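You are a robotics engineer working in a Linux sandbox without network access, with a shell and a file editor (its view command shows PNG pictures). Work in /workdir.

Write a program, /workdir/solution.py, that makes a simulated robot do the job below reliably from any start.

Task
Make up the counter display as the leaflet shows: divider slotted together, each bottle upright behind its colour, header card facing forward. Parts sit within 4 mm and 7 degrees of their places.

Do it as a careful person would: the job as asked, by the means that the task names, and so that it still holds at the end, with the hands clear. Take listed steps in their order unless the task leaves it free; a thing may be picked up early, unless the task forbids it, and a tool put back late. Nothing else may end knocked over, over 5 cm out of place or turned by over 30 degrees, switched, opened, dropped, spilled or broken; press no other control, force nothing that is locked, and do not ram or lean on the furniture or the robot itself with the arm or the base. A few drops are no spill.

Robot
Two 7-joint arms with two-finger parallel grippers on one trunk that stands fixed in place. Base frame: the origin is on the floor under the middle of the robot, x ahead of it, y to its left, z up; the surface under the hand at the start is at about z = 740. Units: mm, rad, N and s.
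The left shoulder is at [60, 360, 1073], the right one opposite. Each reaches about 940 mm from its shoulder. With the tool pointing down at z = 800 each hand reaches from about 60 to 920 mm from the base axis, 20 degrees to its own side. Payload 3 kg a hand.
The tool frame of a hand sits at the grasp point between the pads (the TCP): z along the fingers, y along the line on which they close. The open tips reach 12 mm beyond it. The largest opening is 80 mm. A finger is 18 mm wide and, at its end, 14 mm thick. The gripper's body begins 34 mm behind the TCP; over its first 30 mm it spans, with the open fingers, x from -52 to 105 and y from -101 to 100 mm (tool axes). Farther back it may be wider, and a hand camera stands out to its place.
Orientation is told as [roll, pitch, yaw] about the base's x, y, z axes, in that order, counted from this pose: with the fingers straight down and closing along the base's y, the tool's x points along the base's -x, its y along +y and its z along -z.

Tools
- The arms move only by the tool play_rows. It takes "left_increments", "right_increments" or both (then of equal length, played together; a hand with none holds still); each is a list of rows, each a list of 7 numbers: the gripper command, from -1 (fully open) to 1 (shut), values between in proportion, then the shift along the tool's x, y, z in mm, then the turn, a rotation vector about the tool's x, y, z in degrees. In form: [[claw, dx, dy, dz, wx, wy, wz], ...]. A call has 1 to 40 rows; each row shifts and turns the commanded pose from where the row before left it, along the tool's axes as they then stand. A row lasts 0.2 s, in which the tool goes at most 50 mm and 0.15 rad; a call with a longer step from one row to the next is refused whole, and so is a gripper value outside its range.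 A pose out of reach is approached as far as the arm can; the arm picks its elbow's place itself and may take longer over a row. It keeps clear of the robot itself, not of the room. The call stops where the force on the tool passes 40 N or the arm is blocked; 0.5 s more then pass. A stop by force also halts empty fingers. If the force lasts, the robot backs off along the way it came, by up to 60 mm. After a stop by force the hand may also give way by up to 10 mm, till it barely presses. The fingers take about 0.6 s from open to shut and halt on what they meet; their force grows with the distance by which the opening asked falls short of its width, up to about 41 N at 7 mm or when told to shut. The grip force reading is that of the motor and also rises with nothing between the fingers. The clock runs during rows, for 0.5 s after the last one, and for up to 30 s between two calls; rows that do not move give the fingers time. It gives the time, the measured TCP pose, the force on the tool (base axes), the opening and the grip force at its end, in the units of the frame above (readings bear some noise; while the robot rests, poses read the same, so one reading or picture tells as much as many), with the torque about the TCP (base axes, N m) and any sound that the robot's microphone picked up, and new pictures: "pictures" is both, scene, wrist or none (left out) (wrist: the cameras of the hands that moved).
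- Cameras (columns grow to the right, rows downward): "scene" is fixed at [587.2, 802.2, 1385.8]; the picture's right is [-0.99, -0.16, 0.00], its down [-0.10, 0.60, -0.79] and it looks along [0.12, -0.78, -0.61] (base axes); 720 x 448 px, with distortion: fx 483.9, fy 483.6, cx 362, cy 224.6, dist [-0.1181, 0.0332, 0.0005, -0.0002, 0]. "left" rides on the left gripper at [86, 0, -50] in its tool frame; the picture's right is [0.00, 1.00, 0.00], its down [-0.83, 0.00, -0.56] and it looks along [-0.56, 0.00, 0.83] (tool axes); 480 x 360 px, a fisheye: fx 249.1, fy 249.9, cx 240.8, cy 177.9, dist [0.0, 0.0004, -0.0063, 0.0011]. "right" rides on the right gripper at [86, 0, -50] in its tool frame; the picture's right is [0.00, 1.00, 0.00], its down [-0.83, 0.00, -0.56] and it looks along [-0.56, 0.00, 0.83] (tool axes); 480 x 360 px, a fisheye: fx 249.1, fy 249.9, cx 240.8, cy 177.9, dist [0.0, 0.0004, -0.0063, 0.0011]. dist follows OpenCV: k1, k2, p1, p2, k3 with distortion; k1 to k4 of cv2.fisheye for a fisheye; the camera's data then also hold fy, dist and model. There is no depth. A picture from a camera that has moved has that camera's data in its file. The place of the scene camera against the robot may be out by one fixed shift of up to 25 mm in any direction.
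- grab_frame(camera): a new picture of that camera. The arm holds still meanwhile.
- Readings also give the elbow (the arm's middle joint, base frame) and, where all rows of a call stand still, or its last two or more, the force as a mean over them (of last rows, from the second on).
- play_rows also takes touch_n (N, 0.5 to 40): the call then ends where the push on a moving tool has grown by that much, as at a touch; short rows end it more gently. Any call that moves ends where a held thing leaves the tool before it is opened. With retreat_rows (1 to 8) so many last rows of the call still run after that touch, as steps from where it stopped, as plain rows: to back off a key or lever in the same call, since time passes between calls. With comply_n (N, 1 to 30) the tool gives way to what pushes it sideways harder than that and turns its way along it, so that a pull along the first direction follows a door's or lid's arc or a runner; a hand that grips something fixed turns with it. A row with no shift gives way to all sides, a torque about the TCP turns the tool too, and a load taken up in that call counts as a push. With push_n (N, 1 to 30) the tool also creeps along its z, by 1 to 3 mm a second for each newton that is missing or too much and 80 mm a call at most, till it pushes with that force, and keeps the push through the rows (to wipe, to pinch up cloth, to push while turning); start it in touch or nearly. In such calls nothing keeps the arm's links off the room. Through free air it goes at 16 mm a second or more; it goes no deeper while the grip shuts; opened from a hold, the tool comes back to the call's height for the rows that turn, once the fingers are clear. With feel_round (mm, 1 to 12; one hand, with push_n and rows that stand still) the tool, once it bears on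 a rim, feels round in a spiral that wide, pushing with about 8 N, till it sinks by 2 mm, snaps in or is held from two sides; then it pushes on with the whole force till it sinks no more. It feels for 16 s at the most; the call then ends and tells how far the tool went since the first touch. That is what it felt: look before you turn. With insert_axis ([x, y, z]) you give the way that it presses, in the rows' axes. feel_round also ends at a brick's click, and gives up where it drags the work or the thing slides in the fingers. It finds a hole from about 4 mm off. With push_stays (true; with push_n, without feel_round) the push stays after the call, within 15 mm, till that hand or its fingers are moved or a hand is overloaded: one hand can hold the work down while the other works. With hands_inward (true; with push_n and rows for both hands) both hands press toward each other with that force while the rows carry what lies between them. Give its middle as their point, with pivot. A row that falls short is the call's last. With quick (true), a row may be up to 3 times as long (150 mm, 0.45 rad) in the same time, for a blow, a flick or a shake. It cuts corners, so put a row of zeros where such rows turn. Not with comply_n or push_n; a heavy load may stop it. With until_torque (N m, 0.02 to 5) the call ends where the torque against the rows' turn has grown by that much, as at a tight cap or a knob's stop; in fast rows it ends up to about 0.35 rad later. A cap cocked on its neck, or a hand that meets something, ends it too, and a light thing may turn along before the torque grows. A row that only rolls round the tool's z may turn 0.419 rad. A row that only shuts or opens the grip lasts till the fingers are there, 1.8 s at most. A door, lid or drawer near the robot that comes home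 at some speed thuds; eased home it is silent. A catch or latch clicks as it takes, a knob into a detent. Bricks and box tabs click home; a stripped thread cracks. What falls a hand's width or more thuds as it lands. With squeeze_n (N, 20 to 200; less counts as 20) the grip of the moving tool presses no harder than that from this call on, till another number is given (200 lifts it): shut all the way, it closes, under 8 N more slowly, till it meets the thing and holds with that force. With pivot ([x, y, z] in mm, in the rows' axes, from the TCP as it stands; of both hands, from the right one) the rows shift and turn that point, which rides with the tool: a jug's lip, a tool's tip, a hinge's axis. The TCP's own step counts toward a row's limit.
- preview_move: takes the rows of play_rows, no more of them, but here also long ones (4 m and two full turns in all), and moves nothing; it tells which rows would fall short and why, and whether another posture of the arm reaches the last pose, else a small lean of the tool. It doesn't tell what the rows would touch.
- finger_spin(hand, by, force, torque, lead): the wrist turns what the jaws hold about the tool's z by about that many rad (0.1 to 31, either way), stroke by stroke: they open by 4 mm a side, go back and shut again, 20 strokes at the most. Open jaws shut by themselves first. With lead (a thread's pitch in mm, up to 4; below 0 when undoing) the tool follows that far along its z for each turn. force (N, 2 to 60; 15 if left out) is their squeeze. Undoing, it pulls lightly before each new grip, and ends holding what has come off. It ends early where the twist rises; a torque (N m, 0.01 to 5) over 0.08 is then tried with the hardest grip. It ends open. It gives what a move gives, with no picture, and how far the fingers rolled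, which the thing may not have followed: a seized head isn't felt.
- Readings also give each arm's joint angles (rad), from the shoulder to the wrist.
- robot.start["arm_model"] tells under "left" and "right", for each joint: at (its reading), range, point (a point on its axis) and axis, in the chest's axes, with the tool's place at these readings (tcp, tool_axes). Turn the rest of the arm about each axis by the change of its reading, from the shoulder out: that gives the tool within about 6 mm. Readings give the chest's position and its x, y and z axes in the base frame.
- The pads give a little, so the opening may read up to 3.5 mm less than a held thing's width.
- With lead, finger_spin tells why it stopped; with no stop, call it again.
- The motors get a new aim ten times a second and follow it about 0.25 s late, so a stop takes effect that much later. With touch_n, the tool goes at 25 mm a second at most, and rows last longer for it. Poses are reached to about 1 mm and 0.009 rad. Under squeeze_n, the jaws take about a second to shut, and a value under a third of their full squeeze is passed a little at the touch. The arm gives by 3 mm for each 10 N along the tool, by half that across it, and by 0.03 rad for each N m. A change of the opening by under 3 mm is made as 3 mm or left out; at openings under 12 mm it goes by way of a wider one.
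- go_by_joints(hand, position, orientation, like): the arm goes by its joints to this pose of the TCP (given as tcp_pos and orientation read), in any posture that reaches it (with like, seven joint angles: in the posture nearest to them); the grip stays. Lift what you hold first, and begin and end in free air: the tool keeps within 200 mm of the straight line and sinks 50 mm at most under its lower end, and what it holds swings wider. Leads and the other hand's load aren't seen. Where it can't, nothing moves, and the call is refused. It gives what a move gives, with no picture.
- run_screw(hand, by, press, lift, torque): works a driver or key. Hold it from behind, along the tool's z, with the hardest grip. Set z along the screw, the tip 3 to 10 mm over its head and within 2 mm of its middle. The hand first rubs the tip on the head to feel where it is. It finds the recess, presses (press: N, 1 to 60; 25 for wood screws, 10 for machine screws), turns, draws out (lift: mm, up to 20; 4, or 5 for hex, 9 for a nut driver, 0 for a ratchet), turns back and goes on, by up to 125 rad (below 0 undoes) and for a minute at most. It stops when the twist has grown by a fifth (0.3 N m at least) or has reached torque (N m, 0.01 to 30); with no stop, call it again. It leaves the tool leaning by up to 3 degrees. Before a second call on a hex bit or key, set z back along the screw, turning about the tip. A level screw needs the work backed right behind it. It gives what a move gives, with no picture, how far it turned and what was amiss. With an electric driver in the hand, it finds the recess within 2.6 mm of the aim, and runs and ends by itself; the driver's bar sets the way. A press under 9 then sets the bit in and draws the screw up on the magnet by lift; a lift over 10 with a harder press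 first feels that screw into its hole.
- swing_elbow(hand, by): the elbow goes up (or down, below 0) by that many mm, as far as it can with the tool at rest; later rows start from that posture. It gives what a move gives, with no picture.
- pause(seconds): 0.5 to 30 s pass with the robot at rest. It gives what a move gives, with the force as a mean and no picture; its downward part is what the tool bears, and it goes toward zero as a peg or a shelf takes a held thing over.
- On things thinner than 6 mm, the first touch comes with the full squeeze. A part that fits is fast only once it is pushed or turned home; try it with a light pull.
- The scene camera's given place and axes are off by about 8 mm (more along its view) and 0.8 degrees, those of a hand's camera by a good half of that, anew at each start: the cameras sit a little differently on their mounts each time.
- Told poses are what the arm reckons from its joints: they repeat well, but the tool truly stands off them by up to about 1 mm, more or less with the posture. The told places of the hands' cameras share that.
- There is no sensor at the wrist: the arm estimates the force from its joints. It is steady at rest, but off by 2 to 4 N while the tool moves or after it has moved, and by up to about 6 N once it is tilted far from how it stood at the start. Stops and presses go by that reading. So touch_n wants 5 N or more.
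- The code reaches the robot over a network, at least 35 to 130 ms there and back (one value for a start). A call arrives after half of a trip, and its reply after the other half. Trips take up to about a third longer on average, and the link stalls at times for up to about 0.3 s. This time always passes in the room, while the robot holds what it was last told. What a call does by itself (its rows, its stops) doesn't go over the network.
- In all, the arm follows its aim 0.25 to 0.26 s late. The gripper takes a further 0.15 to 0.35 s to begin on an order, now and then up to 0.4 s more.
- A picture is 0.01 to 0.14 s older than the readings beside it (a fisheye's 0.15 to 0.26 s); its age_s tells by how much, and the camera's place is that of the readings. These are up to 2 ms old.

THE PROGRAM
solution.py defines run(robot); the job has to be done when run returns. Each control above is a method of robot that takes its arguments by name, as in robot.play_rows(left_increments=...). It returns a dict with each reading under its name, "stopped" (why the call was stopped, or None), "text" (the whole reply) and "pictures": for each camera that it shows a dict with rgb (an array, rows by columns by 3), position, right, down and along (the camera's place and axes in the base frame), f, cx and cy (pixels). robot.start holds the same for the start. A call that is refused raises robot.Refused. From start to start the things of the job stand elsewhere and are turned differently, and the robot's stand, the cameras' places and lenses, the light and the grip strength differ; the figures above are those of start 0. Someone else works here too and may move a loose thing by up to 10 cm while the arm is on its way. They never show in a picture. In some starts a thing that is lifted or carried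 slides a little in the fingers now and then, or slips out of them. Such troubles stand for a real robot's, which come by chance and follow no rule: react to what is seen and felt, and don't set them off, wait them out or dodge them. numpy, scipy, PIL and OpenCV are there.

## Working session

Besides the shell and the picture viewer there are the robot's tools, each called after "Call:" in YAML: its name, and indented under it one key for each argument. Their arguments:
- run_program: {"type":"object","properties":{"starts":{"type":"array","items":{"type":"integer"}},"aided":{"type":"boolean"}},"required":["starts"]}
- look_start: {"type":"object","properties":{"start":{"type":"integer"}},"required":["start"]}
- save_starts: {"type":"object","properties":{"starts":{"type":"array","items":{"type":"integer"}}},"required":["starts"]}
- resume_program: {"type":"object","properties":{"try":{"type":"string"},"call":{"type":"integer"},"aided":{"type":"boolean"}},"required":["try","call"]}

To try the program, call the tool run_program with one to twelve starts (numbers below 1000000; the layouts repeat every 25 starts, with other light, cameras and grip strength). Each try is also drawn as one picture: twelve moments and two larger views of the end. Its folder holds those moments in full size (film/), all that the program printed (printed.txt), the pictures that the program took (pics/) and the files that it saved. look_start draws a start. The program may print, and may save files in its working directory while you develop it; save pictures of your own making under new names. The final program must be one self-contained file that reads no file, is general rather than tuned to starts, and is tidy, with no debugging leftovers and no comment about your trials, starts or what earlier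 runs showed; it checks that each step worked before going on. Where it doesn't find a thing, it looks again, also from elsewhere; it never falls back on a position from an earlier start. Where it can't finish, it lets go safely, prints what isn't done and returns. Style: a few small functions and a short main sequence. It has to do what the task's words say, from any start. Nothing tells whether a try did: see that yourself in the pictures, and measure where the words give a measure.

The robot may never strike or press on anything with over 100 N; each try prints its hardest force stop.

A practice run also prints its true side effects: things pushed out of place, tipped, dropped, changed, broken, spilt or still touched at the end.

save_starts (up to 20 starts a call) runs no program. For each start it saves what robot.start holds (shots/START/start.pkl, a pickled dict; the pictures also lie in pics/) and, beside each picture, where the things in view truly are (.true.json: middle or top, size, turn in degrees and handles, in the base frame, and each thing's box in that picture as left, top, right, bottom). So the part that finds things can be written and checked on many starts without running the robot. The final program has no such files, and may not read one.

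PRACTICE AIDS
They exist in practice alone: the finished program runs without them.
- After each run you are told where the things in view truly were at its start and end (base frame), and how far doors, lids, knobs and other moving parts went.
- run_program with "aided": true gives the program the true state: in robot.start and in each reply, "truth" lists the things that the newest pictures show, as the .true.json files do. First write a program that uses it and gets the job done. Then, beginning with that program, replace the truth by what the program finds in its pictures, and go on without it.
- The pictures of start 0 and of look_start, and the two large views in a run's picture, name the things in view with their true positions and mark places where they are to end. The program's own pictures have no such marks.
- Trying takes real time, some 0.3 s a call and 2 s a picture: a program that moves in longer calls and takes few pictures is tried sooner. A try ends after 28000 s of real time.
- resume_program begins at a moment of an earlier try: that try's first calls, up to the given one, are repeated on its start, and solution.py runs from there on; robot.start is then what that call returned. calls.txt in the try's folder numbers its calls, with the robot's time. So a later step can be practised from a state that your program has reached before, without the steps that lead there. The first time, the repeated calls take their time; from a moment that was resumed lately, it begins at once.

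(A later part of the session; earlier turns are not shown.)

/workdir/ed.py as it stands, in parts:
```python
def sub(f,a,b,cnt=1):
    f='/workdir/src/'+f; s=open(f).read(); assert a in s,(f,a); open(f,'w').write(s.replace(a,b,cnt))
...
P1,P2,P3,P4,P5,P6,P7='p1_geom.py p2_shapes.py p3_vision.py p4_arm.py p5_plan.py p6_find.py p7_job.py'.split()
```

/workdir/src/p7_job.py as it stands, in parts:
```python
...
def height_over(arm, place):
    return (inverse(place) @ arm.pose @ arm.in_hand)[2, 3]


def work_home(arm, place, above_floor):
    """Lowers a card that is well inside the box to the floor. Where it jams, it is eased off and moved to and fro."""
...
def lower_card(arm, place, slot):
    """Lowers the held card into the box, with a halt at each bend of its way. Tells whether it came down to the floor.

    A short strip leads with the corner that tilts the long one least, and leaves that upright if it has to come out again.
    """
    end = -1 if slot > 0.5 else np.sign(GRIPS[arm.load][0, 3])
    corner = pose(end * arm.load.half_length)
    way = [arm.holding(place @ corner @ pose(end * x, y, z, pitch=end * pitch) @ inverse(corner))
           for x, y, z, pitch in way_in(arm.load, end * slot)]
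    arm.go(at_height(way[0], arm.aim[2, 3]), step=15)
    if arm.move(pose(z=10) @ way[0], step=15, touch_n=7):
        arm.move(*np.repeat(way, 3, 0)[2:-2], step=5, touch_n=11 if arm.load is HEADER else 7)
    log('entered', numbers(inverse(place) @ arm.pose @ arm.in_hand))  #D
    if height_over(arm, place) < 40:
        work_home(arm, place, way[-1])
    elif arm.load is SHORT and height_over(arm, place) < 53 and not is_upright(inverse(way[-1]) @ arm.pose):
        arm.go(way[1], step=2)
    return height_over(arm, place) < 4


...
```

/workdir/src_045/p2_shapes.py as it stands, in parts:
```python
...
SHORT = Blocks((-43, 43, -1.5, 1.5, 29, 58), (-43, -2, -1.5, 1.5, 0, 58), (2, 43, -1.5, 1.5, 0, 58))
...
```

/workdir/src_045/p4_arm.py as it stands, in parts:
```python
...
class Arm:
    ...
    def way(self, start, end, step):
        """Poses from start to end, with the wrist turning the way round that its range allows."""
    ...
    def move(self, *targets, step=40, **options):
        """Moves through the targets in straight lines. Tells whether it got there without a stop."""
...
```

```bash
cd /workdir && sed -n 331,620p src/p7*.py; cat harness.txt build.py xd.txt
```

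```text
    local = easiest(arm, scene, shape, card_places(name))
    for aside in (0, 0, 0, 1, -1, 0, 1, -1):
        view = confirm(arm, scene, box, arm.within_reach(arm.holding(box.place @ local @ lookout(arm))))
        has_corner = shape is not LONG and finds_corner(arm, view)
        looks_right = has_corner if shape is HEADER else is_held_deep(arm, view)
        log('looks right', looks_right)  #D
        if looks_right or not is_wary:
            slot, notch = find_notch(arm, scene, view, local) if shape is SHORT else (0, aside * (shape is HEADER))
            box.parts[name] = local
            if lower_card(arm, box.place @ local @ pose(aside, notch), slot):
                if shape is LONG:
                    stand_free(arm)
                return let_go(arm, 16, 35)
            del box.parts[name]
            arm.rise(arm.aim[2, 3] + 65, step=4)
        is_wary = grip_afresh(arm, scene) or looks_right
    raise Unfinished(f"the {name} doesn't go in")


def draw_out(arm, scene, name):
    """Stands the held card straight, so that it doesn't bind in its slot, and lifts it out. The stand has to stay behind."""
    stand, lift = scene.stand, pose(z=25)
    x, y, z, _, pitch, _ = numbers(stand.parts.pop(name))
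    straight = arm.holding(stand.place @ pose(x, y, z, pitch=pitch))
    arm.go(straight, lift @ straight, step=8)
    view = arm.look()
    stayed, came = (measure(arm, scene, stand, view, place)[1] for place in (stand.place, lift @ stand.place))
    log('drawn', stayed, came)  #D
    if came > max(stayed, 0.55):
        arm.move(straight, step=4, touch_n=7)
        let_go(arm, 22, 35)
        raise Setback(f'the {name} is stuck in the stand')


def fetch_card(arm, scene, name):
    """Takes a card from the stand, or from where it has fallen."""
    if is_in_slot(arm, scene, name):
        take_card(arm, scene, name)
        draw_out(arm, scene, name)
    else:
        pinch_flat(arm, scene, find_fallen(arm, scene, name))


def check_card(arm, scene, name):
    box = scene.box
    turn = 45 if arm.twist(box.place @ box.parts[name]) < 0 else -45
    spot = inverse(box.parts[name]) @ pose(yaw=heading(box.parts[name]))
    if not find_card(arm, scene, box, name, spot, turn, {X: 3, Y: 5, YAW: 2}):
        del box.parts[name]
        raise Setback(f"the {name} isn't in its place")


def put_card(arm, scene, name):
    """Lowers a card into the box and checks that it stands in its place."""
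    box = scene.box
    if not box.parts:
        keep_box_in_reach(arm, arm.other, scene)
    if not arm.load and name not in box.parts:
        fetch_card(arm, scene, name)
    if arm.load and arm.in_hand[2, 2] < 0.5:
        turn_upright(arm, scene)
    if arm.load:
        insert_card(arm, scene, name)
    check_card(arm, scene, name)


# ---------------------------------------------------------------- the bottles

def grip_bottle(arm, scene, bottle):
    """Grips a loose bottle. One that stands gets a last look from just above it."""
    find_bottle(arm, scene, bottle)
    hand, drawback = bottle_grip(arm, bottle.place, scene.obstacles(but=bottle))
    log('bottle grip', numbers(hand), drawback)  #D
    if drawback > 16:
        raise Setback(f'a {bottle.colour} bottle is out of reach or leaves the hand no room')
    seen = pose(*bottle.place[:3, 3], yaw=heading(hand)) if is_upright(bottle.place) else bottle.place
    thickness = 28.8 if (inverse(seen) @ hand)[2, 3] > 80 else 40
    arm.open(thickness + 19.2)
    arm.travel(hand @ pose(z=45))
    if is_upright(seen):
        measure_bottle(arm, scene, bottle)
        if apart(bottle.place, seen) > 8 or not is_upright(bottle.place):
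            raise Setback('a bottle is not where it was')
    close_on(arm, pose(*(bottle.place - seen)[:3, 3]) @ hand, thickness)
    arm.load, arm.in_hand = BOTTLE, inverse(hand) @ seen
    scene.bottles.remove(bottle)
    scene.handled.add(bottle.colour)


def put_aside(arm, scene, bottle, near, keep_from):
    bottle.place = set_down(arm, scene, near, keep_from)
    scene.bottles.append(bottle)


def awkwardness(arm, scene, bottle):
    return np.inf if arm.load else bottle_grip(arm, bottle.place, scene.obstacles(but=bottle))[1]


def move_bottle(arm, scene, bottle, near, keep_from):
    """Moves a loose bottle to a free spot, with the other hand if that has a much better grip on it."""
    if awkwardness(arm.other, scene, bottle) + 4 < awkwardness(arm, scene, bottle):
        arm = arm.other
    grip_bottle(arm, scene, bottle)
    put_aside(arm, scene, bottle, near, keep_from)


def stand_up(arm, scene, bottle):
    """Stands up a bottle that lies, after moving the neighbours that leave the hand no room."""
    find_bottle(min(arm, arm.other, key=lambda each: each.strain(facing(each, bottle.place))), scene, bottle)
    for other in sorted(scene.bottles, key=lambda each: apart(each.middle(), bottle.middle()))[1:5]:
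        if min(awkwardness(each, scene, bottle) for each in (arm, arm.other)) < 3:
            break
        if is_upright(other.place) and apart(other.middle(), bottle.middle()) < 170:
            move_bottle(arm, scene, other, other.place, keep_from=[bottle.middle(), scene.box.place])
    for _ in range(3):
        if not is_upright(bottle.place):
            move_bottle(arm, scene, bottle, bottle.middle(), keep_from=[scene.box.place])


def nearest_bottle(scene, colour):
    """The distance from the box of the nearest loose bottle of this colour, and that bottle."""
    return min(((apart(each.place, scene.box.place), each) for each in scene.bottles if each.colour == colour),
               key=lambda pair: pair[0], default=(np.inf, None))


def take_bottle(arm, scene, colour):
    """Takes a loose bottle of this colour so that it hangs straight below the hand. Any that have fallen are stood up."""
    for bottle in [each for each in scene.bottles if not is_upright(each.place)]:
        stand_up(arm, scene, bottle)
    _, bottle = nearest_bottle(scene, colour)
    if bottle is None:
        raise Setback(f'no {colour} bottle is in sight')
    if awkwardness(arm, scene, bottle) > 12:
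        move_bottle(arm, scene, bottle, bottle.place, keep_from=[scene.box.place])
    for _ in range(4):
        grip_bottle(arm, scene, bottle)
        if is_upright(arm.in_hand):
            return
        put_aside(arm, scene, bottle, bottle.middle(), keep_from=[scene.box.place])
    raise Setback(f"a {colour} bottle can't be gripped from above")


def hangs_straight(arm, view):
    """Measures how the held bottle sits between the fingers. Tells whether it still hangs straight, by its cap."""
    if arm.gap < 20:
        arm.in_hand = inverse(NOZZLE_GRIP)
        return False
    place, quality = fit(view, BOTTLE, search_edges(view, BOTTLE, arm.pose @ arm.in_hand, {X: 3, Y: 2}), (X, Y))
    if quality < 0.43:
        guesses = (search_edges(view, BOTTLE, arm.pose @ pose(pitch=pitch) @ arm.in_hand, {X: 5, Y: 3, Z: 10})
                   for pitch in range(-16, 17, 4))
        tilted, _ = best(fit(view, BOTTLE, guess, (X, Y, Z, ROLL, PITCH)) for guess in guesses)
        log('bottle free', numbers(inverse(place) @ tilted))  #D
        if abs(numbers(inverse(place) @ tilted)[PITCH]) > 7:
            place = tilted
    arm.in_hand = inverse(arm.pose) @ place
    log('bottle_in_hand', numbers(arm.in_hand), quality)  #D
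    return is_upright(arm.in_hand)


def lower_bottle(arm, place):
    """Lowers the held bottle, and a little to each side if it lands on a divider. Tells whether it came down to the floor."""
    for x, y in ((0, 0), (2.5, 0), (-2.5, 0), (0, 2.5), (0, -2.5)):
        above, low, below = (arm.holding(place @ pose(x, y, z)) for z in (63, 4, -5))
        arm.rise(above[2, 3], step=5)
        if arm.move(above, low, step=5, touch_n=7):
            arm.move(below, step=2, touch_n=5)
        log('seated', numbers(inverse(place) @ arm.pose @ arm.in_hand))  #D
        if not 40 < height_over(arm, place) < 62:
            break
    return height_over(arm, place) < 12


def insert_bottle(arm, scene, cell):
    """Lowers the held bottle into its cell. If it has slid or is blocked, it is stood on the table to be gripped afresh."""
    box = scene.box
    local = easiest(arm, scene, BOTTLE, cell_places(*cell))
    views = (confirm(arm, scene, box, arm.holding(box.place @ local @ pose(z=z))) for z in (130, 70))
    arm.rise(TABLE + GRIPS[BOTTLE][2, 3] + 15)
    if hangs_straight(arm, arm.look()) and all(hangs_straight(arm, view) for view in views):
        box.parts[cell] = local
        if lower_bottle(arm, box.place @ local):
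            return let_go(arm, 40, 45)
        del box.parts[cell]
        arm.rise(TABLE + 235, step=10)
    put_aside(arm, scene, Bottle(scene.labels[cell[1]], None), arm.pose, keep_from=[box.place])
    raise Setback("a bottle doesn't go in")


def put_bottle(arm, scene, cell):
    """Stands a bottle of the colour that the label asks for in this cell, unless one has dropped into it, and checks it."""
    box, colour = scene.box, scene.labels[cell[1]]
    if len(box.parts) < len(CARDS):
        keep_box_in_reach(arm.other, arm, scene)
    if not arm.load and cell not in box.parts:
        if any(map(scene.missing, COLOURS)):
            find_bottles(arm, scene)
        if scene.missing(colour) and is_filled(arm, scene, cell):
            return
        take_bottle(arm, scene, colour)
    if arm.load:
        insert_bottle(arm, scene, cell)
    if not is_filled(arm, scene, cell):
        raise Setback("a bottle isn't in its cell")


def fill_row(arm, scene, row):
    """Fills a row, each time with the bottle that has the shortest way."""
    find_bottles(arm, scene)
    while cells := [(row, column) for column in range(len(COLUMNS)) if (row, column) not in scene.box.parts]:
        persist(put_bottle, arm, scene, min(cells, key=lambda cell: nearest_bottle(scene, scene.labels[cell[1]])[0]))


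def bottles_back(arm, scene):
    """Puts back a bottle that isn't needed, if it had to be moved."""
    for bottle in list(scene.bottles):
        home = scene.homes.get(bottle.colour, bottle.place)
        if bottle.colour in scene.handled and apart(bottle.place, home) > 25:
            move_bottle(arm, scene, bottle, home, keep_from=[])


# ---------------------------------------------------------------- the job

def persist(step, *arguments):
    """Does a step, anew after each setback."""
    for _ in range(10):
        try:
            return step(*arguments)
        except Setback as setback:
            reason = setback
            log('SETBACK', setback)  #D
    raise Unfinished(reason)


def make_up_display(left, right, scene):
    persist(survey, left, right, scene)
    persist(place_box, left, right, scene)
    persist(pull_stand, left, scene)
    scene.labels = persist(read_labels, (left, right), scene)
    log(scene.labels)  #D
    persist(header_aside, left, scene)
    for name in ('long strip', 'short strip 1', 'short strip 2', 'short strip 3'):
        persist(put_card, left, scene, name)
    for row in range(len(ROWS)):
        fill_row(right, scene, row)
    persist(put_card, left, scene, 'header')


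def clear_away(arm, scene):
    if arm.load:
        set_down(arm, scene, arm.pose, keep_from=[scene.box.place])
    arm.park()


def attempt(robot, step, *arguments):
    """Does a step, and says what kept it from its end."""
    try:
        step(*arguments)
    except (Unfinished, Setback, robot.Refused) as reason:
        print(f'Stopped: {reason}.')
        log('STOPPED', reason)  #D


def report(scene):
    cards = [f'the {name}' for name in CARDS if name not in scene.box.parts]
    bottles = len(ROWS) * len(COLUMNS) - sum(part not in CARDS for part in scene.box.parts)
    left_out = cards + [f'{bottles} of the bottles'] * (bottles > 0)
    print(f'Not in the display: {", ".join(left_out)}.' if left_out else 'The display is made up.')


def run(robot):
    left, right, scene = Arm(robot, 'left'), Arm(robot, 'right'), Scene()
    left.other, right.other = right, left
    attempt(robot, make_up_display, left, right, scene)
    for arm in sorted((left, right), key=lambda arm: arm.load is None):
        attempt(robot, clear_away, arm, scene)
    attempt(robot, persist, stand_back, left, scene)
    attempt(robot, persist, bottles_back, right, scene)
    for arm in (left, right):
        attempt(robot, arm.park)
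    report(scene)

# ======== dev harness
import pickle as _pickle, traceback as _tb, time as _time
np.set_printoptions(suppress=True, linewidth=250, precision=2)
_LOG = []
_REC = None
def _fmt(a):
    if isinstance(a, (float, np.floating)): return '%.2f' % a
    if isinstance(a, np.ndarray): return '[' + ' '.join('%.1f' % v if abs(v) >= 1 or a.ndim == 1 and len(a) in (2, 3, 6) else '%.2f' % v for v in a.ravel()) + ']'
    if isinstance(a, (list, tuple)): return '(' + ' '.join(_fmt(v) for v in a) + ')'
    return str(a)
def log(*a):
    _LOG.append('%d %s' % (len(_REC.calls) if _REC else 0, ' '.join(_fmt(v) for v in a)))
def snap(arm):
    arm.robot.grab_frame(camera=arm.side)
    log('snap')
def _pack(reply):
    r = dict(reply); r.pop('text', None) if not r.get('stopped') else None
    r['pictures'] = {k: {**p, 'rgb': cv2.imencode('.png', p['rgb'], [cv2.IMWRITE_PNG_COMPRESSION, 1])[1].tobytes()} for k, p in (r.get('pictures') or {}).items()}
    return r
def _unpack(r):
    r = dict(r)
    r['pictures'] = {k: {**p, 'rgb': cv2.imdecode(np.frombuffer(p['rgb'], np.uint8), 1)} for k, p in r['pictures'].items()}
    return r
class _End(BaseException):
    pass
class _Recorder:
    def __init__(self, robot, old=None, upto=0):
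        self.robot, self.old, self.upto, self.calls = robot, old, upto, []
        self.Refused = robot.Refused if robot else type('Refused', (Exception,), {})
        self.start = _unpack(old['start']) if old else robot.start
    def __getattr__(self, name):
        def call(**kw):
            n = len(self.calls)
            if n < self.upto:
                c = self.old['calls'][n]
                assert c[0] == name, (n, c[0], name)
                self.calls.append(c)
                reply = _unpack(c[2])
            else:
                if self.robot is None: raise _End()
                reply = getattr(self.robot, name)(**kw)
                self.calls.append((name, kw, _pack(reply)))
            if 'ound' in reply.get('text', '') and 'sound' in reply.get('text', '').lower(): log('SOUND', [l for l in reply['text'].split('\n') if 'sound' in l.lower()])
            return reply
        return call
_run = run
def run(robot):
    global _REC
    old = _pickle.load(open(_REPLAY[0], 'rb')) if _REPLAY else None
    _REC = _Recorder(robot, old, _REPLAY[1] if _REPLAY else 0)
    t0 = _time.process_time()
    try:
        _run(_REC)
    except Exception:
        log(_tb.format_exc()); print(_tb.format_exc()[-60:])
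    finally:
        log('cpu', _time.process_time() - t0)
        open('log.txt', 'w').write('\n'.join(_LOG) + '\n')
        _pickle.dump({'start': _pack(_REC.start), 'calls': _REC.calls}, open('rec.pkl', 'wb'))
import sys,glob,os
src=''.join(open(f).read() for f in sorted(glob.glob('/workdir/src/p*.py')))
rp=(f'/workdir/runs/{sys.argv[1]}/rec.pkl',int(sys.argv[2])) if len(sys.argv)>2 else None
extra=open(os.environ['X']).read() if 'X' in os.environ else ''
open('/workdir/solution.py','w').write(src+open('/workdir/harness.txt').read()+f'_REPLAY = {rp!r}\n'+extra)
compile(open('/workdir/solution.py').read(),'s','exec')
# forced drops (practice only)
import random as _random
_ARMS = {}; _DROP = {'left': None, 'right': None}; _DONE = set(); _WANT = lambda key: True; _KEY = [None]
_ArmInit = Arm.__init__
def _init(self, robot, side):
    _ArmInit(self, robot, side); _ARMS[side] = self
    _random.seed(int(abs(robot.start['left_tcp_pos'][0]) * 10 + robot.start['pictures']['left']['rgb'].sum() % 9973) + _SEED)
Arm.__init__ = _init
_SEED = 0
def _keyed(f):
    def g(arm, scene, key):
        _KEY[0] = key
        try: return f(arm, scene, key)
        finally: _KEY[0] = None; _DROP[arm.side] = None
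    return g
put_card, put_bottle = _keyed(put_card), _keyed(put_bottle)
_getattr = _Recorder.__getattr__
def _dropping(self, name):
    call = _getattr(self, name)
    if name != 'play_rows': return call
    def play(**kw):
        side = 'left' if 'left_increments' in kw else 'right'; arm = _ARMS.get(side); rows = kw[side + '_increments']
        if arm and arm.load and arm.claw == 1 and _KEY[0] is not None and _KEY[0] not in _DONE:
            _DONE.add(_KEY[0])
            if _WANT(_KEY[0]): _DROP[side] = _random.uniform(1, 5.5) - 0.5
        if _DROP[side] is None or not arm.load or arm.claw != 1: return call(**kw)
        k = int(_DROP[side] / 0.2)
        if k >= len(rows):
            _DROP[side] -= len(rows) * 0.2 + 0.5
            return call(**kw)
        _DROP[side] = None; k = max(k, 0); wide = 1 - (arm.gap + 14) / 40
        rows = rows[:k] + [[wide, *row[1:]] for row in rows[k:k + 3]] + [[wide] + [0] * 6] * 2
        call(**{**kw, side + '_increments': rows[:40]})
        reply = call(**{side + '_increments': [[wide, 0, 0, -40, 0, 0, 0]] * 2 + [[1] + [0] * 6]})
        log('FORCED', _KEY[0], reply[side + '_tcp_pos'])
        return {**reply, 'stopped': 'the held thing left the tool (forced)'}
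    return play
_Recorder.__getattr__ = _dropping
```

```bash
cd /workdir && cat ed.py && python - <<'E'
from ed import *
sub(P7,"""    if height_over(arm, place) < 40:
        work_home(arm, place, way[-1])
""","""    if arm.load is SHORT and 30 < height_over(arm, place) < 42:
        for hand in way[-5:]:
            arm.move(hand, step=5, touch_n=7)
    if height_over(arm, place) < 40:
        work_home(arm, place, way[-1])
""")
sub(P7,"""    A short strip leads with the corner that tilts the long one least, and leaves that upright if it has to come out again.
""","""    A short strip leads with the corner that tilts the long one least, goes on to rock that upright if it binds,
    and leaves it upright if it has to come out again.
""")
E
python build.py && cp -r src src_048
```

```text
def sub(f,a,b,cnt=1):
    f='/workdir/src/'+f; s=open(f).read(); assert a in s,(f,a); open(f,'w').write(s.replace(a,b,cnt))
def cut(f,a,b,new):
    f='/workdir/src/'+f; s=open(f).read(); i=s.index(a); j=s.index(b,i) if b else len(s); open(f,'w').write(s[:i]+new+s[j:])
P1,P2,P3,P4,P5,P6,P7='p1_geom.py p2_shapes.py p3_vision.py p4_arm.py p5_plan.py p6_find.py p7_job.py'.split()
```

Call:
run_program:
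  starts: [228,229,230,231,232,233,234,235,236,237,238,239]

```text
start 228: the program ran to its end; ended at 786 s after 552 calls; force stops 0; side effects: none; picture: runs/048_start228/film.png
truly, at the start (base frame, mm): counter box middle [620.0, 122.0, 771.0], turned 101.0 degrees; long divider strip middle [747.0, 333.0, 777.0], turned -87.0 degrees; short divider strip middle [582.0, 324.0, 777.0], turned -87.0 degrees; short divider strip middle [637.0, 327.0, 777.0], turned -87.0 degrees; short divider strip middle [692.0, 330.0, 777.0], turned -87.0 degrees; header card middle [800.0, 336.0, 833.0], turned -87.0 degrees; blue display bottle middle [496.0, -132.0, 797.0], turned -148.0 degrees; white display bottle middle [488.0, -215.0, 797.0], turned -98.0 degrees; pink display bottle middle [509.0, -339.0, 797.0], turned -86.0 degrees; orange display bottle middle [639.0, -82.0, 797.0], turned -100.0 degrees; blue display bottle middle [575.0, -327.0, 797.0], turned -89.0 degrees; white display bottle middle [720.0, -70.0, 797.0], turned -100.0 degrees; orange display bottle middle [715.0, -258.0, 797.0], turned -112.0 degrees; pink display bottle middle [774.0, -321.0, 797.0], turned -95.0 degrees; purple display bottle middle [575.0, -232.0, 797.0], turned -67.0 degrees; strip stand middle [692.0, 330.0, 752.0], turned -87.0 degrees
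truly, at the end (base frame, mm): counter box middle [567.0, 66.0, 771.0], turned 70.0 degrees; long divider strip middle [570.0, 65.0, 773.0], turned 70.0 degrees; short divider strip middle [571.0, 65.0, 773.0], turned 160.0 degrees; short divider strip middle [555.0, 22.0, 773.0], turned 161.0 degrees; short divider strip middle [586.0, 107.0, 773.0], turned 160.0 degrees; header card middle [526.0, 81.0, 829.0], turned 70.0 degrees; blue display bottle middle [574.0, 136.0, 801.0], turned -61.0 degrees; white display bottle middle [582.0, 36.0, 801.0], turned -2.0 degrees; pink display bottle middle [525.0, 8.0, 801.0], turned 26.0 degrees; orange display bottle middle [557.0, 93.0, 801.0], turned -10.0 degrees; blue display bottle middle [616.0, 120.0, 801.0], turned 22.0 degrees; white display bottle middle [541.0, 53.0, 801.0], turned -8.0 degrees; orange display bottle middle [600.0, 78.0, 801.0], turned -6.0 degrees; pink display bottle middle [568.0, -8.0, 801.0], turned 16.0 degrees; purple display bottle middle [575.0, -232.0, 797.0], turned -67.0 degrees
The display is made up.

start 229: the program ran to its end; ended at 613 s after 459 calls; force stops 0; side effects: none; picture: runs/048_start229/film.png
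truly, at the start (base frame, mm): counter box middle [605.0, -41.0, 771.0], turned 46.0 degrees; long divider strip middle [543.0, 309.0, 777.0], turned -69.0 degrees; short divider strip middle [390.0, 249.0, 777.0], turned -69.0 degrees; short divider strip middle [441.0, 269.0, 777.0], turned -69.0 degrees; short divider strip middle [492.0, 289.0, 777.0], turned -69.0 degrees; header card middle [593.0, 329.0, 833.0], turned -69.0 degrees; blue display bottle middle [461.0, -109.0, 797.0], turned -119.0 degrees; white display bottle middle [428.0, -226.0, 797.0], turned -87.0 degrees; pink display bottle middle [421.0, -295.0, 797.0], turned -119.0 degrees; orange display bottle middle [500.0, -200.0, 797.0], turned -114.0 degrees; blue display bottle middle [500.0, -402.0, 797.0], turned -100.0 degrees; white display bottle middle [620.0, -204.0, 797.0], turned -118.0 degrees; orange display bottle middle [679.0, -297.0, 797.0], turned -113.0 degrees; pink display bottle middle [666.0, -390.0, 797.0], turned 55.0 degrees; purple display bottle middle [525.0, -282.0, 797.0], turned -67.0 degrees; strip stand middle [492.0, 289.0, 752.0], turned -69.0 degrees
truly, at the end (base frame, mm): counter box middle [605.0, -41.0, 771.0], turned 46.0 degrees; long divider strip middle [606.0, -97.0, 833.0], turned 136.0 degrees; short divider strip middle [392.0, 250.0, 777.0], turned -68.0 degrees; short divider strip middle [443.0, 270.0, 777.0], turned -68.0 degrees; short divider strip middle [494.0, 290.0, 777.0], turned -68.0 degrees; header card middle [567.0, 410.0, 830.0], turned -68.0 degrees; blue display bottle middle [461.0, -109.0, 797.0], turned -119.0 degrees; white display bottle middle [428.0, -226.0, 797.0], turned -87.0 degrees; pink display bottle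 middle [421.0, -295.0, 797.0], turned -119.0 degrees; orange display bottle middle [500.0, -200.0, 797.0], turned -114.0 degrees; blue display bottle middle [500.0, -402.0, 797.0], turned -100.0 degrees; white display bottle middle [620.0, -204.0, 797.0], turned -118.0 degrees; orange display bottle middle [679.0, -297.0, 797.0], turned -113.0 degrees; pink display bottle middle [666.0, -390.0, 797.0], turned 55.0 degrees; purple display bottle middle [525.0, -282.0, 797.0], turned -67.0 degrees; strip stand middle [494.0, 290.0, 752.0], turned -68.0 degrees
Stopped: the long strip was dropped and does not lie where it can be picked up.
Not in the display: the short strip 1, the short strip 2, the short strip 3, the long strip, the header, 8 of the bottles.

start 230: the program ran to its end; ended at 858 s after 582 calls; force stops 0; side effects: none; picture: runs/048_start230/film.png
truly, at the start (base frame, mm): counter box middle [770.0, -122.0, 771.0], turned -17.0 degrees; long divider strip middle [790.0, 183.0, 777.0], turned -75.0 degrees; short divider strip middle [631.0, 140.0, 777.0], turned -75.0 degrees; short divider strip middle [684.0, 154.0, 777.0], turned -75.0 degrees; short divider strip middle [737.0, 169.0, 777.0], turned -75.0 degrees; header card middle [842.0, 197.0, 833.0], turned -75.0 degrees; blue display bottle middle [616.0, -237.0, 797.0], turned -125.0 degrees; white display bottle middle [586.0, -332.0, 797.0], turned -52.0 degrees; pink display bottle middle [603.0, -412.0, 797.0], turned -117.0 degrees; orange display bottle middle [698.0, -289.0, 797.0], turned -102.0 degrees; blue display bottle middle [700.0, -502.0, 797.0], turned 42.0 degrees; white display bottle middle [839.0, -297.0, 797.0], turned 73.0 degrees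; orange display bottle middle [927.0, -315.0, 797.0], turned -112.0 degrees; pink display bottle middle [815.0, -509.0, 797.0], turned -154.0 degrees; purple display bottle middle [725.0, -382.0, 797.0], turned -67.0 degrees; strip stand middle [737.0, 169.0, 752.0], turned -75.0 degrees
truly, at the end (base frame, mm): counter box middle [656.0, -60.0, 771.0], turned -19.0 degrees; long divider strip middle [655.0, -63.0, 773.0], turned 160.0 degrees; short divider strip middle [656.0, -63.0, 773.0], turned 71.0 degrees; short divider strip middle [613.0, -48.0, 773.0], turned 72.0 degrees; short divider strip middle [698.0, -79.0, 773.0], turned 71.0 degrees; header card middle [672.0, -18.0, 829.0], turned -19.0 degrees; blue display bottle middle [727.0, -65.0, 801.0], turned -112.0 degrees; white display bottle middle [641.0, -33.0, 801.0], turned -30.0 degrees; pink display bottle middle [599.0, -20.0, 801.0], turned -86.0 degrees; orange display bottle middle [684.0, -49.0, 801.0], turned -83.0 degrees; blue display bottle middle [713.0, -108.0, 801.0], turned 80.0 degrees; white display bottle middle [627.0, -76.0, 801.0], turned 94.0 degrees; orange display bottle middle [669.0, -93.0, 801.0], turned -89.0 degrees; pink display bottle middle [583.0, -63.0, 801.0], turned -118.0 degrees; purple display bottle middle [725.0, -382.0, 797.0], turned -67.0 degrees
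The display is made up.

start 231: the program ran to its end; ended at 908 s after 600 calls; force stops 0; side effects: none; picture: runs/048_start231/film.png
truly, at the start (base frame, mm): counter box middle [744.0, 64.0, 771.0], turned 131.0 degrees; long divider strip middle [806.0, 312.0, 777.0], turned -60.0 degrees; short divider strip middle [662.0, 230.0, 777.0], turned -60.0 degrees; short divider strip middle [710.0, 258.0, 777.0], turned -60.0 degrees; short divider strip middle [758.0, 285.0, 777.0], turned -60.0 degrees; header card middle [852.0, 339.0, 833.0], turned -60.0 degrees; blue display bottle middle [674.0, -144.0, 797.0], turned -128.0 degrees; white display bottle middle [660.0, -220.0, 797.0], turned -76.0 degrees; pink display bottle middle [671.0, -306.0, 797.0], turned -53.0 degrees; orange display bottle middle [772.0, -109.0, 797.0], turned -104.0 degrees; blue display bottle middle [776.0, -359.0, 797.0], turned -74.0 degrees; white display bottle middle [886.0, -90.0, 797.0], turned -96.0 degrees; orange display bottle middle [894.0, -226.0, 797.0], turned -83.0 degrees; pink display bottle middle [920.0, -333.0, 797.0], turned -38.0 degrees; purple display bottle middle [775.0, -232.0, 797.0], turned -67.0 degrees
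truly, at the end (base frame, mm): counter box middle [670.0, -9.0, 771.0], turned 71.0 degrees; long divider strip middle [674.0, -9.0, 773.0], turned 71.0 degrees; short divider strip middle [674.0, -9.0, 773.0], turned 163.0 degrees; short divider strip middle [659.0, -53.0, 773.0], turned 162.0 degrees; short divider strip middle [689.0, 33.0, 773.0], turned 161.0 degrees; header card middle [627.0, 7.0, 829.0], turned 72.0 degrees; blue display bottle middle [674.0, 61.0, 801.0], turned -31.0 degrees; white display bottle middle [645.0, -23.0, 801.0], turned 27.0 degrees; pink display bottle middle [631.0, -66.0, 801.0], turned 59.0 degrees; orange display bottle middle [660.0, 19.0, 801.0], turned -8.0 degrees; blue display bottle middle [717.0, 49.0, 801.0], turned 42.0 degrees; white display bottle middle [688.0, -36.0, 801.0], turned 2.0 degrees; orange display bottle middle [702.0, 6.0, 801.0], turned 24.0 degrees; pink display bottle middle [672.0, -81.0, 801.0], turned 77.0 degrees
The display is made up.

start 232: the program ran to its end; ended at 887 s after 575 calls; force stops 0; side effects: none; picture: runs/048_start232/film.png
truly, at the start (base frame, mm): counter box middle [758.0, 187.0, 771.0], turned 167.0 degrees; long divider strip middle [673.0, 416.0, 777.0], turned -88.0 degrees; short divider strip middle [508.0, 410.0, 777.0], turned -88.0 degrees; short divider strip middle [563.0, 412.0, 777.0], turned -88.0 degrees; short divider strip middle [618.0, 414.0, 777.0], turned -88.0 degrees; header card middle [726.0, 418.0, 833.0], turned -88.0 degrees; blue display bottle middle [553.0, 0.0, 797.0], turned -122.0 degrees; white display bottle middle [536.0, -116.0, 797.0], turned -101.0 degrees; pink display bottle middle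 [548.0, -302.0, 797.0], turned 48.0 degrees; orange display bottle middle [647.0, -67.0, 797.0], turned -113.0 degrees; blue display bottle middle [519.0, -219.0, 797.0], turned -74.0 degrees; white display bottle middle [754.0, -60.0, 797.0], turned -109.0 degrees; orange display bottle middle [845.0, -174.0, 797.0], turned -104.0 degrees; pink display bottle middle [798.0, -277.0, 797.0], turned -59.0 degrees; purple display bottle middle [625.0, -182.0, 797.0], turned -67.0 degrees; strip stand middle [618.0, 414.0, 752.0], turned -88.0 degrees
truly, at the end (base frame, mm): counter box middle [637.0, 109.0, 771.0], turned 137.0 degrees; long divider strip middle [639.0, 112.0, 773.0], turned -42.0 degrees; short divider strip middle [638.0, 112.0, 773.0], turned -134.0 degrees; short divider strip middle [672.0, 82.0, 773.0], turned -133.0 degrees; short divider strip middle [605.0, 143.0, 773.0], turned -133.0 degrees; header card middle [606.0, 76.0, 829.0], turned 137.0 degrees; blue display bottle middle [574.0, 141.0, 801.0], turned 24.0 degrees; white display bottle middle [669.0, 113.0, 801.0], turned 54.0 degrees; pink display bottle middle [704.0, 82.0, 801.0], turned -137.0 degrees; orange display bottle middle [606.0, 111.0, 801.0], turned 43.0 degrees; blue display bottle middle [604.0, 175.0, 801.0], turned 92.0 degrees; white display bottle middle [638.0, 79.0, 801.0], turned 50.0 degrees; orange display bottle middle [638.0, 143.0, 801.0], turned 65.0 degrees; pink display bottle middle [672.0, 48.0, 801.0], turned 117.0 degrees; strip stand middle [622.0, 414.0, 752.0], turned -88.0 degrees
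The display is made up.

start 233: the program ran to its end; ended at 882 s after 596 calls; force stops 0; side effects: none; picture: runs/048_start233/film.png
truly, at the start (base frame, mm): counter box middle [522.0, 23.0, 771.0], turned 145.0 degrees; long divider strip middle [649.0, 275.0, 777.0], turned -74.0 degrees; short divider strip middle [490.0, 230.0, 777.0], turned -74.0 degrees; short divider strip middle [543.0, 245.0, 777.0], turned -74.0 degrees; short divider strip middle [596.0, 260.0, 777.0], turned -74.0 degrees; header card middle [700.0, 289.0, 833.0], turned -74.0 degrees; blue display bottle middle [414.0, -168.0, 797.0], turned -141.0 degrees; white display bottle middle [453.0, -287.0, 797.0], turned -95.0 degrees; pink display bottle middle [373.0, -352.0, 797.0], turned -74.0 degrees; orange display bottle middle [518.0, -128.0, 797.0], turned -109.0 degrees; blue display bottle middle [514.0, -358.0, 797.0], turned -157.0 degrees; white display bottle middle [683.0, -127.0, 797.0], turned -70.0 degrees; orange display bottle middle [724.0, -208.0, 797.0], turned 117.0 degrees; pink display bottle middle [628.0, -278.0, 797.0], turned -78.0 degrees; purple display bottle middle [525.0, -282.0, 797.0], turned -67.0 degrees; strip stand middle [596.0, 260.0, 752.0], turned -74.0 degrees
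truly, at the end (base frame, mm): counter box middle [516.0, 22.0, 771.0], turned 147.0 degrees; long divider strip middle [518.0, 24.0, 773.0], turned 146.0 degrees; short divider strip middle [518.0, 25.0, 773.0], turned -122.0 degrees; short divider strip middle [555.0, 0.0, 773.0], turned -124.0 degrees; short divider strip middle [480.0, 50.0, 773.0], turned -124.0 degrees; header card middle [492.0, -15.0, 829.0], turned 147.0 degrees; blue display bottle middle [449.0, 44.0, 801.0], turned 22.0 degrees; white display bottle middle [549.0, 31.0, 801.0], turned 86.0 degrees; pink display bottle middle [585.0, 6.0, 801.0], turned 114.0 degrees; orange display bottle middle [485.0, 17.0, 801.0], turned 56.0 degrees; blue display bottle middle [473.0, 81.0, 801.0], turned 36.0 degrees; white display bottle middle [525.0, -7.0, 801.0], turned 101.0 degrees; orange display bottle middle [512.0, 56.0, 801.0], turned -64.0 degrees; pink display bottle middle [561.0, -32.0, 801.0], turned -23.0 degrees; purple display bottle middle [525.0, -282.0, 797.0], turned -67.0 degrees; strip stand middle [600.0, 261.0, 752.0], turned -74.0 degrees
The display is made up.

start 234: the program ran to its end; ended at 995 s after 636 calls; force stops 0; side effects: none; picture: runs/048_start234/film.png
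truly, at the start (base frame, mm): counter box middle [760.0, 134.0, 771.0], turned 174.0 degrees; long divider strip middle [875.0, 406.0, 777.0], turned -120.0 degrees; short divider strip middle [732.0, 489.0, 777.0], turned -120.0 degrees; short divider strip middle [780.0, 462.0, 777.0], turned -120.0 degrees; short divider strip middle [827.0, 434.0, 777.0], turned -120.0 degrees; header card middle [921.0, 379.0, 833.0], turned -120.0 degrees; blue display bottle middle [633.0, 16.0, 797.0], turned -139.0 degrees; white display bottle middle [637.0, -173.0, 797.0], turned -44.0 degrees; pink display bottle middle [646.0, -308.0, 797.0], turned -82.0 degrees; orange display bottle middle [665.0, -83.0, 797.0], turned -128.0 degrees; blue display bottle middle [725.0, -249.0, 797.0], turned -94.0 degrees; white display bottle middle [804.0, -37.0, 797.0], turned -72.0 degrees; orange display bottle middle [824.0, -164.0, 797.0], turned -142.0 degrees; pink display bottle middle [938.0, -161.0, 797.0], turned -90.0 degrees; purple display bottle middle [725.0, -182.0, 797.0], turned -67.0 degrees; strip stand middle [827.0, 434.0, 752.0], turned -120.0 degrees
truly, at the end (base frame, mm): counter box middle [642.0, 54.0, 771.0], turned -98.0 degrees; long divider strip middle [638.0, 54.0, 773.0], turned 82.0 degrees; short divider strip middle [638.0, 54.0, 773.0], turned 173.0 degrees; short divider strip middle [645.0, 99.0, 773.0], turned -6.0 degrees; short divider strip middle [632.0, 10.0, 773.0], turned 173.0 degrees; header card middle [685.0, 47.0, 829.0], turned -98.0 degrees; blue display bottle middle [651.0, -16.0, 801.0], turned 135.0 degrees; white display bottle middle [620.0, 78.0, 801.0], turned -115.0 degrees; pink display bottle middle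 [670.0, 118.0, 801.0], turned -140.0 degrees; orange display bottle middle [657.0, 29.0, 801.0], turned 154.0 degrees; blue display bottle middle [606.0, -11.0, 801.0], turned -156.0 degrees; white display bottle middle [664.0, 74.0, 801.0], turned -148.0 degrees; orange display bottle middle [611.0, 35.0, 801.0], turned 150.0 degrees; pink display bottle middle [624.0, 125.0, 801.0], turned -155.0 degrees
The display is made up.

start 235: the program ran to its end; ended at 858 s after 596 calls; force stops 0; side effects: none; picture: runs/048_start235/film.png
truly, at the start (base frame, mm): counter box middle [651.0, 32.0, 771.0], turned -119.0 degrees; long divider strip middle [771.0, 248.0, 777.0], turned -112.0 degrees; short divider strip middle [618.0, 309.0, 777.0], turned -112.0 degrees; short divider strip middle [669.0, 288.0, 777.0], turned -112.0 degrees; short divider strip middle [720.0, 268.0, 777.0], turned -112.0 degrees; header card middle [821.0, 228.0, 833.0], turned -112.0 degrees; blue display bottle middle [678.0, -131.0, 797.0], turned -83.0 degrees; white display bottle middle [582.0, -272.0, 797.0], turned -104.0 degrees; pink display bottle middle [550.0, -392.0, 797.0], turned -108.0 degrees; orange display bottle middle [601.0, -204.0, 797.0], turned -75.0 degrees; blue display bottle middle [655.0, -401.0, 797.0], turned -72.0 degrees; white display bottle middle [877.0, -82.0, 797.0], turned -87.0 degrees; orange display bottle middle [837.0, -189.0, 797.0], turned -130.0 degrees; pink display bottle middle [744.0, -256.0, 797.0], turned -99.0 degrees; strip stand middle [720.0, 268.0, 752.0], turned -112.0 degrees; purple display bottle middle [675.0, -282.0, 797.0], turned -67.0 degrees
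truly, at the end (base frame, mm): counter box middle [645.0, 32.0, 771.0], turned -118.0 degrees; long divider strip middle [642.0, 34.0, 773.0], turned -118.0 degrees; short divider strip middle [663.0, 74.0, 773.0], turned -28.0 degrees; header card middle [683.0, 11.0, 829.0], turned -118.0 degrees; blue display bottle middle [631.0, -37.0, 801.0], turned -177.0 degrees; white display bottle middle [632.0, 65.0, 801.0], turned 174.0 degrees; pink display bottle middle [654.0, 105.0, 801.0], turned -87.0 degrees; orange display bottle middle [651.0, 4.0, 801.0], turned -163.0 degrees; blue display bottle middle [589.0, -15.0, 801.0], turned -141.0 degrees; white display bottle middle [672.0, 44.0, 801.0], turned -178.0 degrees; orange display bottle middle [610.0, 24.0, 801.0], turned 144.0 degrees; pink display bottle middle [693.0, 83.0, 801.0], turned 180.0 degrees; purple display bottle middle [675.0, -282.0, 797.0], turned -67.0 degrees
The display is made up.

start 236: the program ran to its end; ended at 826 s after 555 calls; force stops 0; side effects: none; picture: runs/048_start236/film.png
truly, at the start (base frame, mm): counter box middle [629.0, 162.0, 771.0], turned -16.0 degrees; long divider strip middle [795.0, 375.0, 777.0], turned -62.0 degrees; short divider strip middle [649.0, 298.0, 777.0], turned -62.0 degrees; short divider strip middle [697.0, 324.0, 777.0], turned -62.0 degrees; short divider strip middle [746.0, 350.0, 777.0], turned -62.0 degrees; header card middle [842.0, 400.0, 833.0], turned -62.0 degrees; blue display bottle middle [559.0, -157.0, 797.0], turned -93.0 degrees; white display bottle middle [569.0, -248.0, 797.0], turned -81.0 degrees; pink display bottle middle [562.0, -334.0, 797.0], turned -102.0 degrees;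 orange display bottle middle [758.0, -68.0, 797.0], turned -98.0 degrees; blue display bottle middle [677.0, -345.0, 797.0], turned -64.0 degrees; white display bottle middle [673.0, -38.0, 797.0], turned -64.0 degrees; orange display bottle middle [798.0, -151.0, 797.0], turned -144.0 degrees; pink display bottle middle [858.0, -257.0, 797.0], turned -88.0 degrees; purple display bottle middle [675.0, -232.0, 797.0], turned -67.0 degrees; strip stand middle [746.0, 350.0, 752.0], turned -62.0 degrees
truly, at the end (base frame, mm): counter box middle [620.0, 153.0, 771.0], turned -46.0 degrees; long divider strip middle [617.0, 151.0, 773.0], turned -46.0 degrees; short divider strip middle [617.0, 151.0, 773.0], turned 45.0 degrees; short divider strip middle [586.0, 183.0, 773.0], turned 44.0 degrees; short divider strip middle [648.0, 118.0, 773.0], turned 43.0 degrees; header card middle [653.0, 185.0, 829.0], turned -46.0 degrees; blue display bottle middle [680.0, 118.0, 801.0], turned -116.0 degrees; white display bottle middle [585.0, 151.0, 801.0], turned -94.0 degrees; pink display bottle middle [555.0, 184.0, 801.0], turned -106.0 degrees; orange display bottle middle [650.0, 151.0, 801.0], turned -122.0 degrees; blue display bottle middle [647.0, 86.0, 801.0], turned -66.0 degrees; white display bottle middle [619.0, 184.0, 801.0], turned -93.0 degrees; orange display bottle middle [617.0, 119.0, 801.0], turned -161.0 degrees; pink display bottle middle [587.0, 215.0, 801.0], turned -96.0 degrees
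The display is made up.

start 237: the program ran to its end; ended at 809 s after 539 calls; force stops 0; side effects: none; picture: runs/048_start237/film.png
truly, at the start (base frame, mm): counter box middle [693.0, -20.0, 771.0], turned 176.0 degrees; long divider strip middle [709.0, 255.0, 777.0], turned -111.0 degrees; short divider strip middle [555.0, 313.0, 777.0], turned -111.0 degrees; short divider strip middle [606.0, 294.0, 777.0], turned -111.0 degrees; short divider strip middle [658.0, 274.0, 777.0], turned -111.0 degrees; header card middle [759.0, 236.0, 833.0], turned -111.0 degrees; blue display bottle middle [553.0, -132.0, 797.0], turned -97.0 degrees; white display bottle middle [464.0, -262.0, 797.0], turned -56.0 degrees; pink display bottle middle [457.0, -451.0, 797.0], turned 125.0 degrees; orange display bottle middle [592.0, -233.0, 797.0], turned 110.0 degrees; blue display bottle middle [537.0, -440.0, 797.0], turned -104.0 degrees; white display bottle middle [763.0, -199.0, 797.0], turned -95.0 degrees; orange display bottle middle [776.0, -323.0, 797.0], turned -89.0 degrees; pink display bottle middle [666.0, -416.0, 797.0], turned -106.0 degrees; purple display bottle middle [575.0, -332.0, 797.0], turned -67.0 degrees; strip stand middle [658.0, 274.0, 752.0], turned -111.0 degrees
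truly, at the end (base frame, mm): counter box middle [643.0, 7.0, 771.0], turned 178.0 degrees; long divider strip middle [643.0, 10.0, 773.0], turned 177.0 degrees; short divider strip middle [643.0, 10.0, 773.0], turned -92.0 degrees; short divider strip middle [688.0, 8.0, 773.0], turned -93.0 degrees; short divider strip middle [598.0, 12.0, 773.0], turned -93.0 degrees; header card middle [641.0, -37.0, 829.0], turned 178.0 degrees; blue display bottle middle [573.0, -9.0, 801.0], turned 101.0 degrees; white display bottle middle [666.0, 30.0, 801.0], turned 153.0 degrees; pink display bottle middle [712.0, 30.0, 801.0], turned 0.0 degrees; orange display bottle middle [619.0, -11.0, 801.0], turned -40.0 degrees; blue display bottle middle [575.0, 36.0, 801.0], turned 128.0 degrees; white display bottle middle [665.0, -13.0, 801.0], turned 115.0 degrees; orange display bottle middle [621.0, 34.0, 801.0], turned 131.0 degrees; pink display bottle middle [711.0, -15.0, 801.0], turned 122.0 degrees; purple display bottle middle [575.0, -332.0, 797.0], turned -67.0 degrees
The display is made up.

start 238: the program ran to its end; ended at 1223 s after 867 calls; force stops 0; side effects: none; picture: runs/048_start238/film.png
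truly, at the start (base frame, mm): counter box middle [733.0, -54.0, 771.0], turned -162.0 degrees; long divider strip middle [866.0, 152.0, 777.0], turned -103.0 degrees; short divider strip middle [705.0, 189.0, 777.0], turned -103.0 degrees; short divider strip middle [759.0, 176.0, 777.0], turned -103.0 degrees; short divider strip middle [812.0, 164.0, 777.0], turned -103.0 degrees; header card middle [918.0, 140.0, 833.0], turned -103.0 degrees; blue display bottle middle [731.0, -198.0, 797.0], turned -104.0 degrees; white display bottle middle [649.0, -393.0, 797.0], turned -93.0 degrees; pink display bottle middle [583.0, -437.0, 797.0], turned -78.0 degrees; orange display bottle middle [630.0, -284.0, 797.0], turned -100.0 degrees; blue display bottle middle [700.0, -456.0, 797.0], turned -74.0 degrees; white display bottle middle [801.0, -243.0, 797.0], turned -97.0 degrees; orange display bottle middle [816.0, -344.0, 797.0], turned -99.0 degrees; pink display bottle middle [817.0, -453.0, 797.0], turned -35.0 degrees; strip stand middle [812.0, 164.0, 752.0], turned -103.0 degrees; purple display bottle middle [725.0, -382.0, 797.0], turned -67.0 degrees
truly, at the end (base frame, mm): counter box middle [691.0, -27.0, 771.0], turned -89.0 degrees; long divider strip middle [687.0, -26.0, 773.0], turned -89.0 degrees; short divider strip middle [687.0, -27.0, 773.0], turned 1.0 degrees; short divider strip middle [686.0, 19.0, 773.0], turned 1.0 degrees; short divider strip middle [688.0, -72.0, 773.0], turned -177.0 degrees; header card middle [768.0, 35.0, 803.0], turned -75.0 degrees; blue display bottle middle [713.0, -95.0, 801.0], turned -166.0 degrees; white display bottle middle [663.0, -3.0, 801.0], turned -134.0 degrees; pink display bottle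 middle [709.0, 41.0, 801.0], turned -114.0 degrees; orange display bottle middle [709.0, -49.0, 801.0], turned -149.0 degrees; blue display bottle middle [665.0, -94.0, 801.0], turned -109.0 degrees; white display bottle middle [711.0, -4.0, 801.0], turned -150.0 degrees; orange display bottle middle [665.0, -49.0, 801.0], turned -144.0 degrees; pink display bottle middle [663.0, 40.0, 801.0], turned -71.0 degrees; purple display bottle middle [725.0, -382.0, 797.0], turned -67.0 degrees
Stopped: the header was dropped and does not lie where it can be picked up.
Not in the display: the header.

start 239: the program ran to its end; ended at 864 s after 605 calls; force stops 0; side effects: none; picture: runs/048_start239/film.png
truly, at the start (base frame, mm): counter box middle [631.0, 3.0, 771.0], turned -16.0 degrees; long divider strip middle [796.0, 160.0, 777.0], turned -100.0 degrees; short divider strip middle [633.0, 189.0, 777.0], turned -100.0 degrees; short divider strip middle [687.0, 179.0, 777.0], turned -100.0 degrees; short divider strip middle [741.0, 169.0, 777.0], turned -100.0 degrees; header card middle [848.0, 150.0, 833.0], turned -100.0 degrees; blue display bottle middle [529.0, -192.0, 797.0], turned -137.0 degrees; white display bottle middle [607.0, -243.0, 797.0], turned -44.0 degrees; pink display bottle middle [604.0, -486.0, 797.0], turned -82.0 degrees; orange display bottle middle [766.0, -147.0, 797.0], turned -91.0 degrees; blue display bottle middle [566.0, -335.0, 797.0], turned 176.0 degrees; white display bottle middle [808.0, -244.0, 797.0], turned -95.0 degrees; orange display bottle middle [743.0, -292.0, 797.0], turned -97.0 degrees; pink display bottle middle [814.0, -422.0, 797.0], turned -83.0 degrees; purple display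 bottle middle [675.0, -332.0, 797.0], turned -67.0 degrees; strip stand middle [741.0, 169.0, 752.0], turned -100.0 degrees
truly, at the end (base frame, mm): counter box middle [636.0, 4.0, 771.0], turned -15.0 degrees; long divider strip middle [636.0, 0.0, 773.0], turned -15.0 degrees; short divider strip middle [635.0, 0.0, 773.0], turned 74.0 degrees; short divider strip middle [592.0, 12.0, 773.0], turned 75.0 degrees; short divider strip middle [679.0, -12.0, 773.0], turned 75.0 degrees; header card middle [648.0, 47.0, 829.0], turned -15.0 degrees; blue display bottle middle [708.0, 4.0, 801.0], turned -127.0 degrees; white display bottle middle [620.0, 27.0, 801.0], turned -27.0 degrees; pink display bottle middle [565.0, -3.0, 801.0], turned -40.0 degrees; orange display bottle middle [665.0, 17.0, 801.0], turned -79.0 degrees; blue display bottle middle [696.0, -39.0, 801.0], turned -157.0 degrees; white display bottle middle [609.0, -15.0, 801.0], turned -72.0 degrees; orange display bottle middle [652.0, -27.0, 801.0], turned -73.0 degrees; pink display bottle middle [578.0, 41.0, 801.0], turned -49.0 degrees; purple display bottle middle [675.0, -332.0, 797.0], turned -67.0 degrees
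The display is made up.
```

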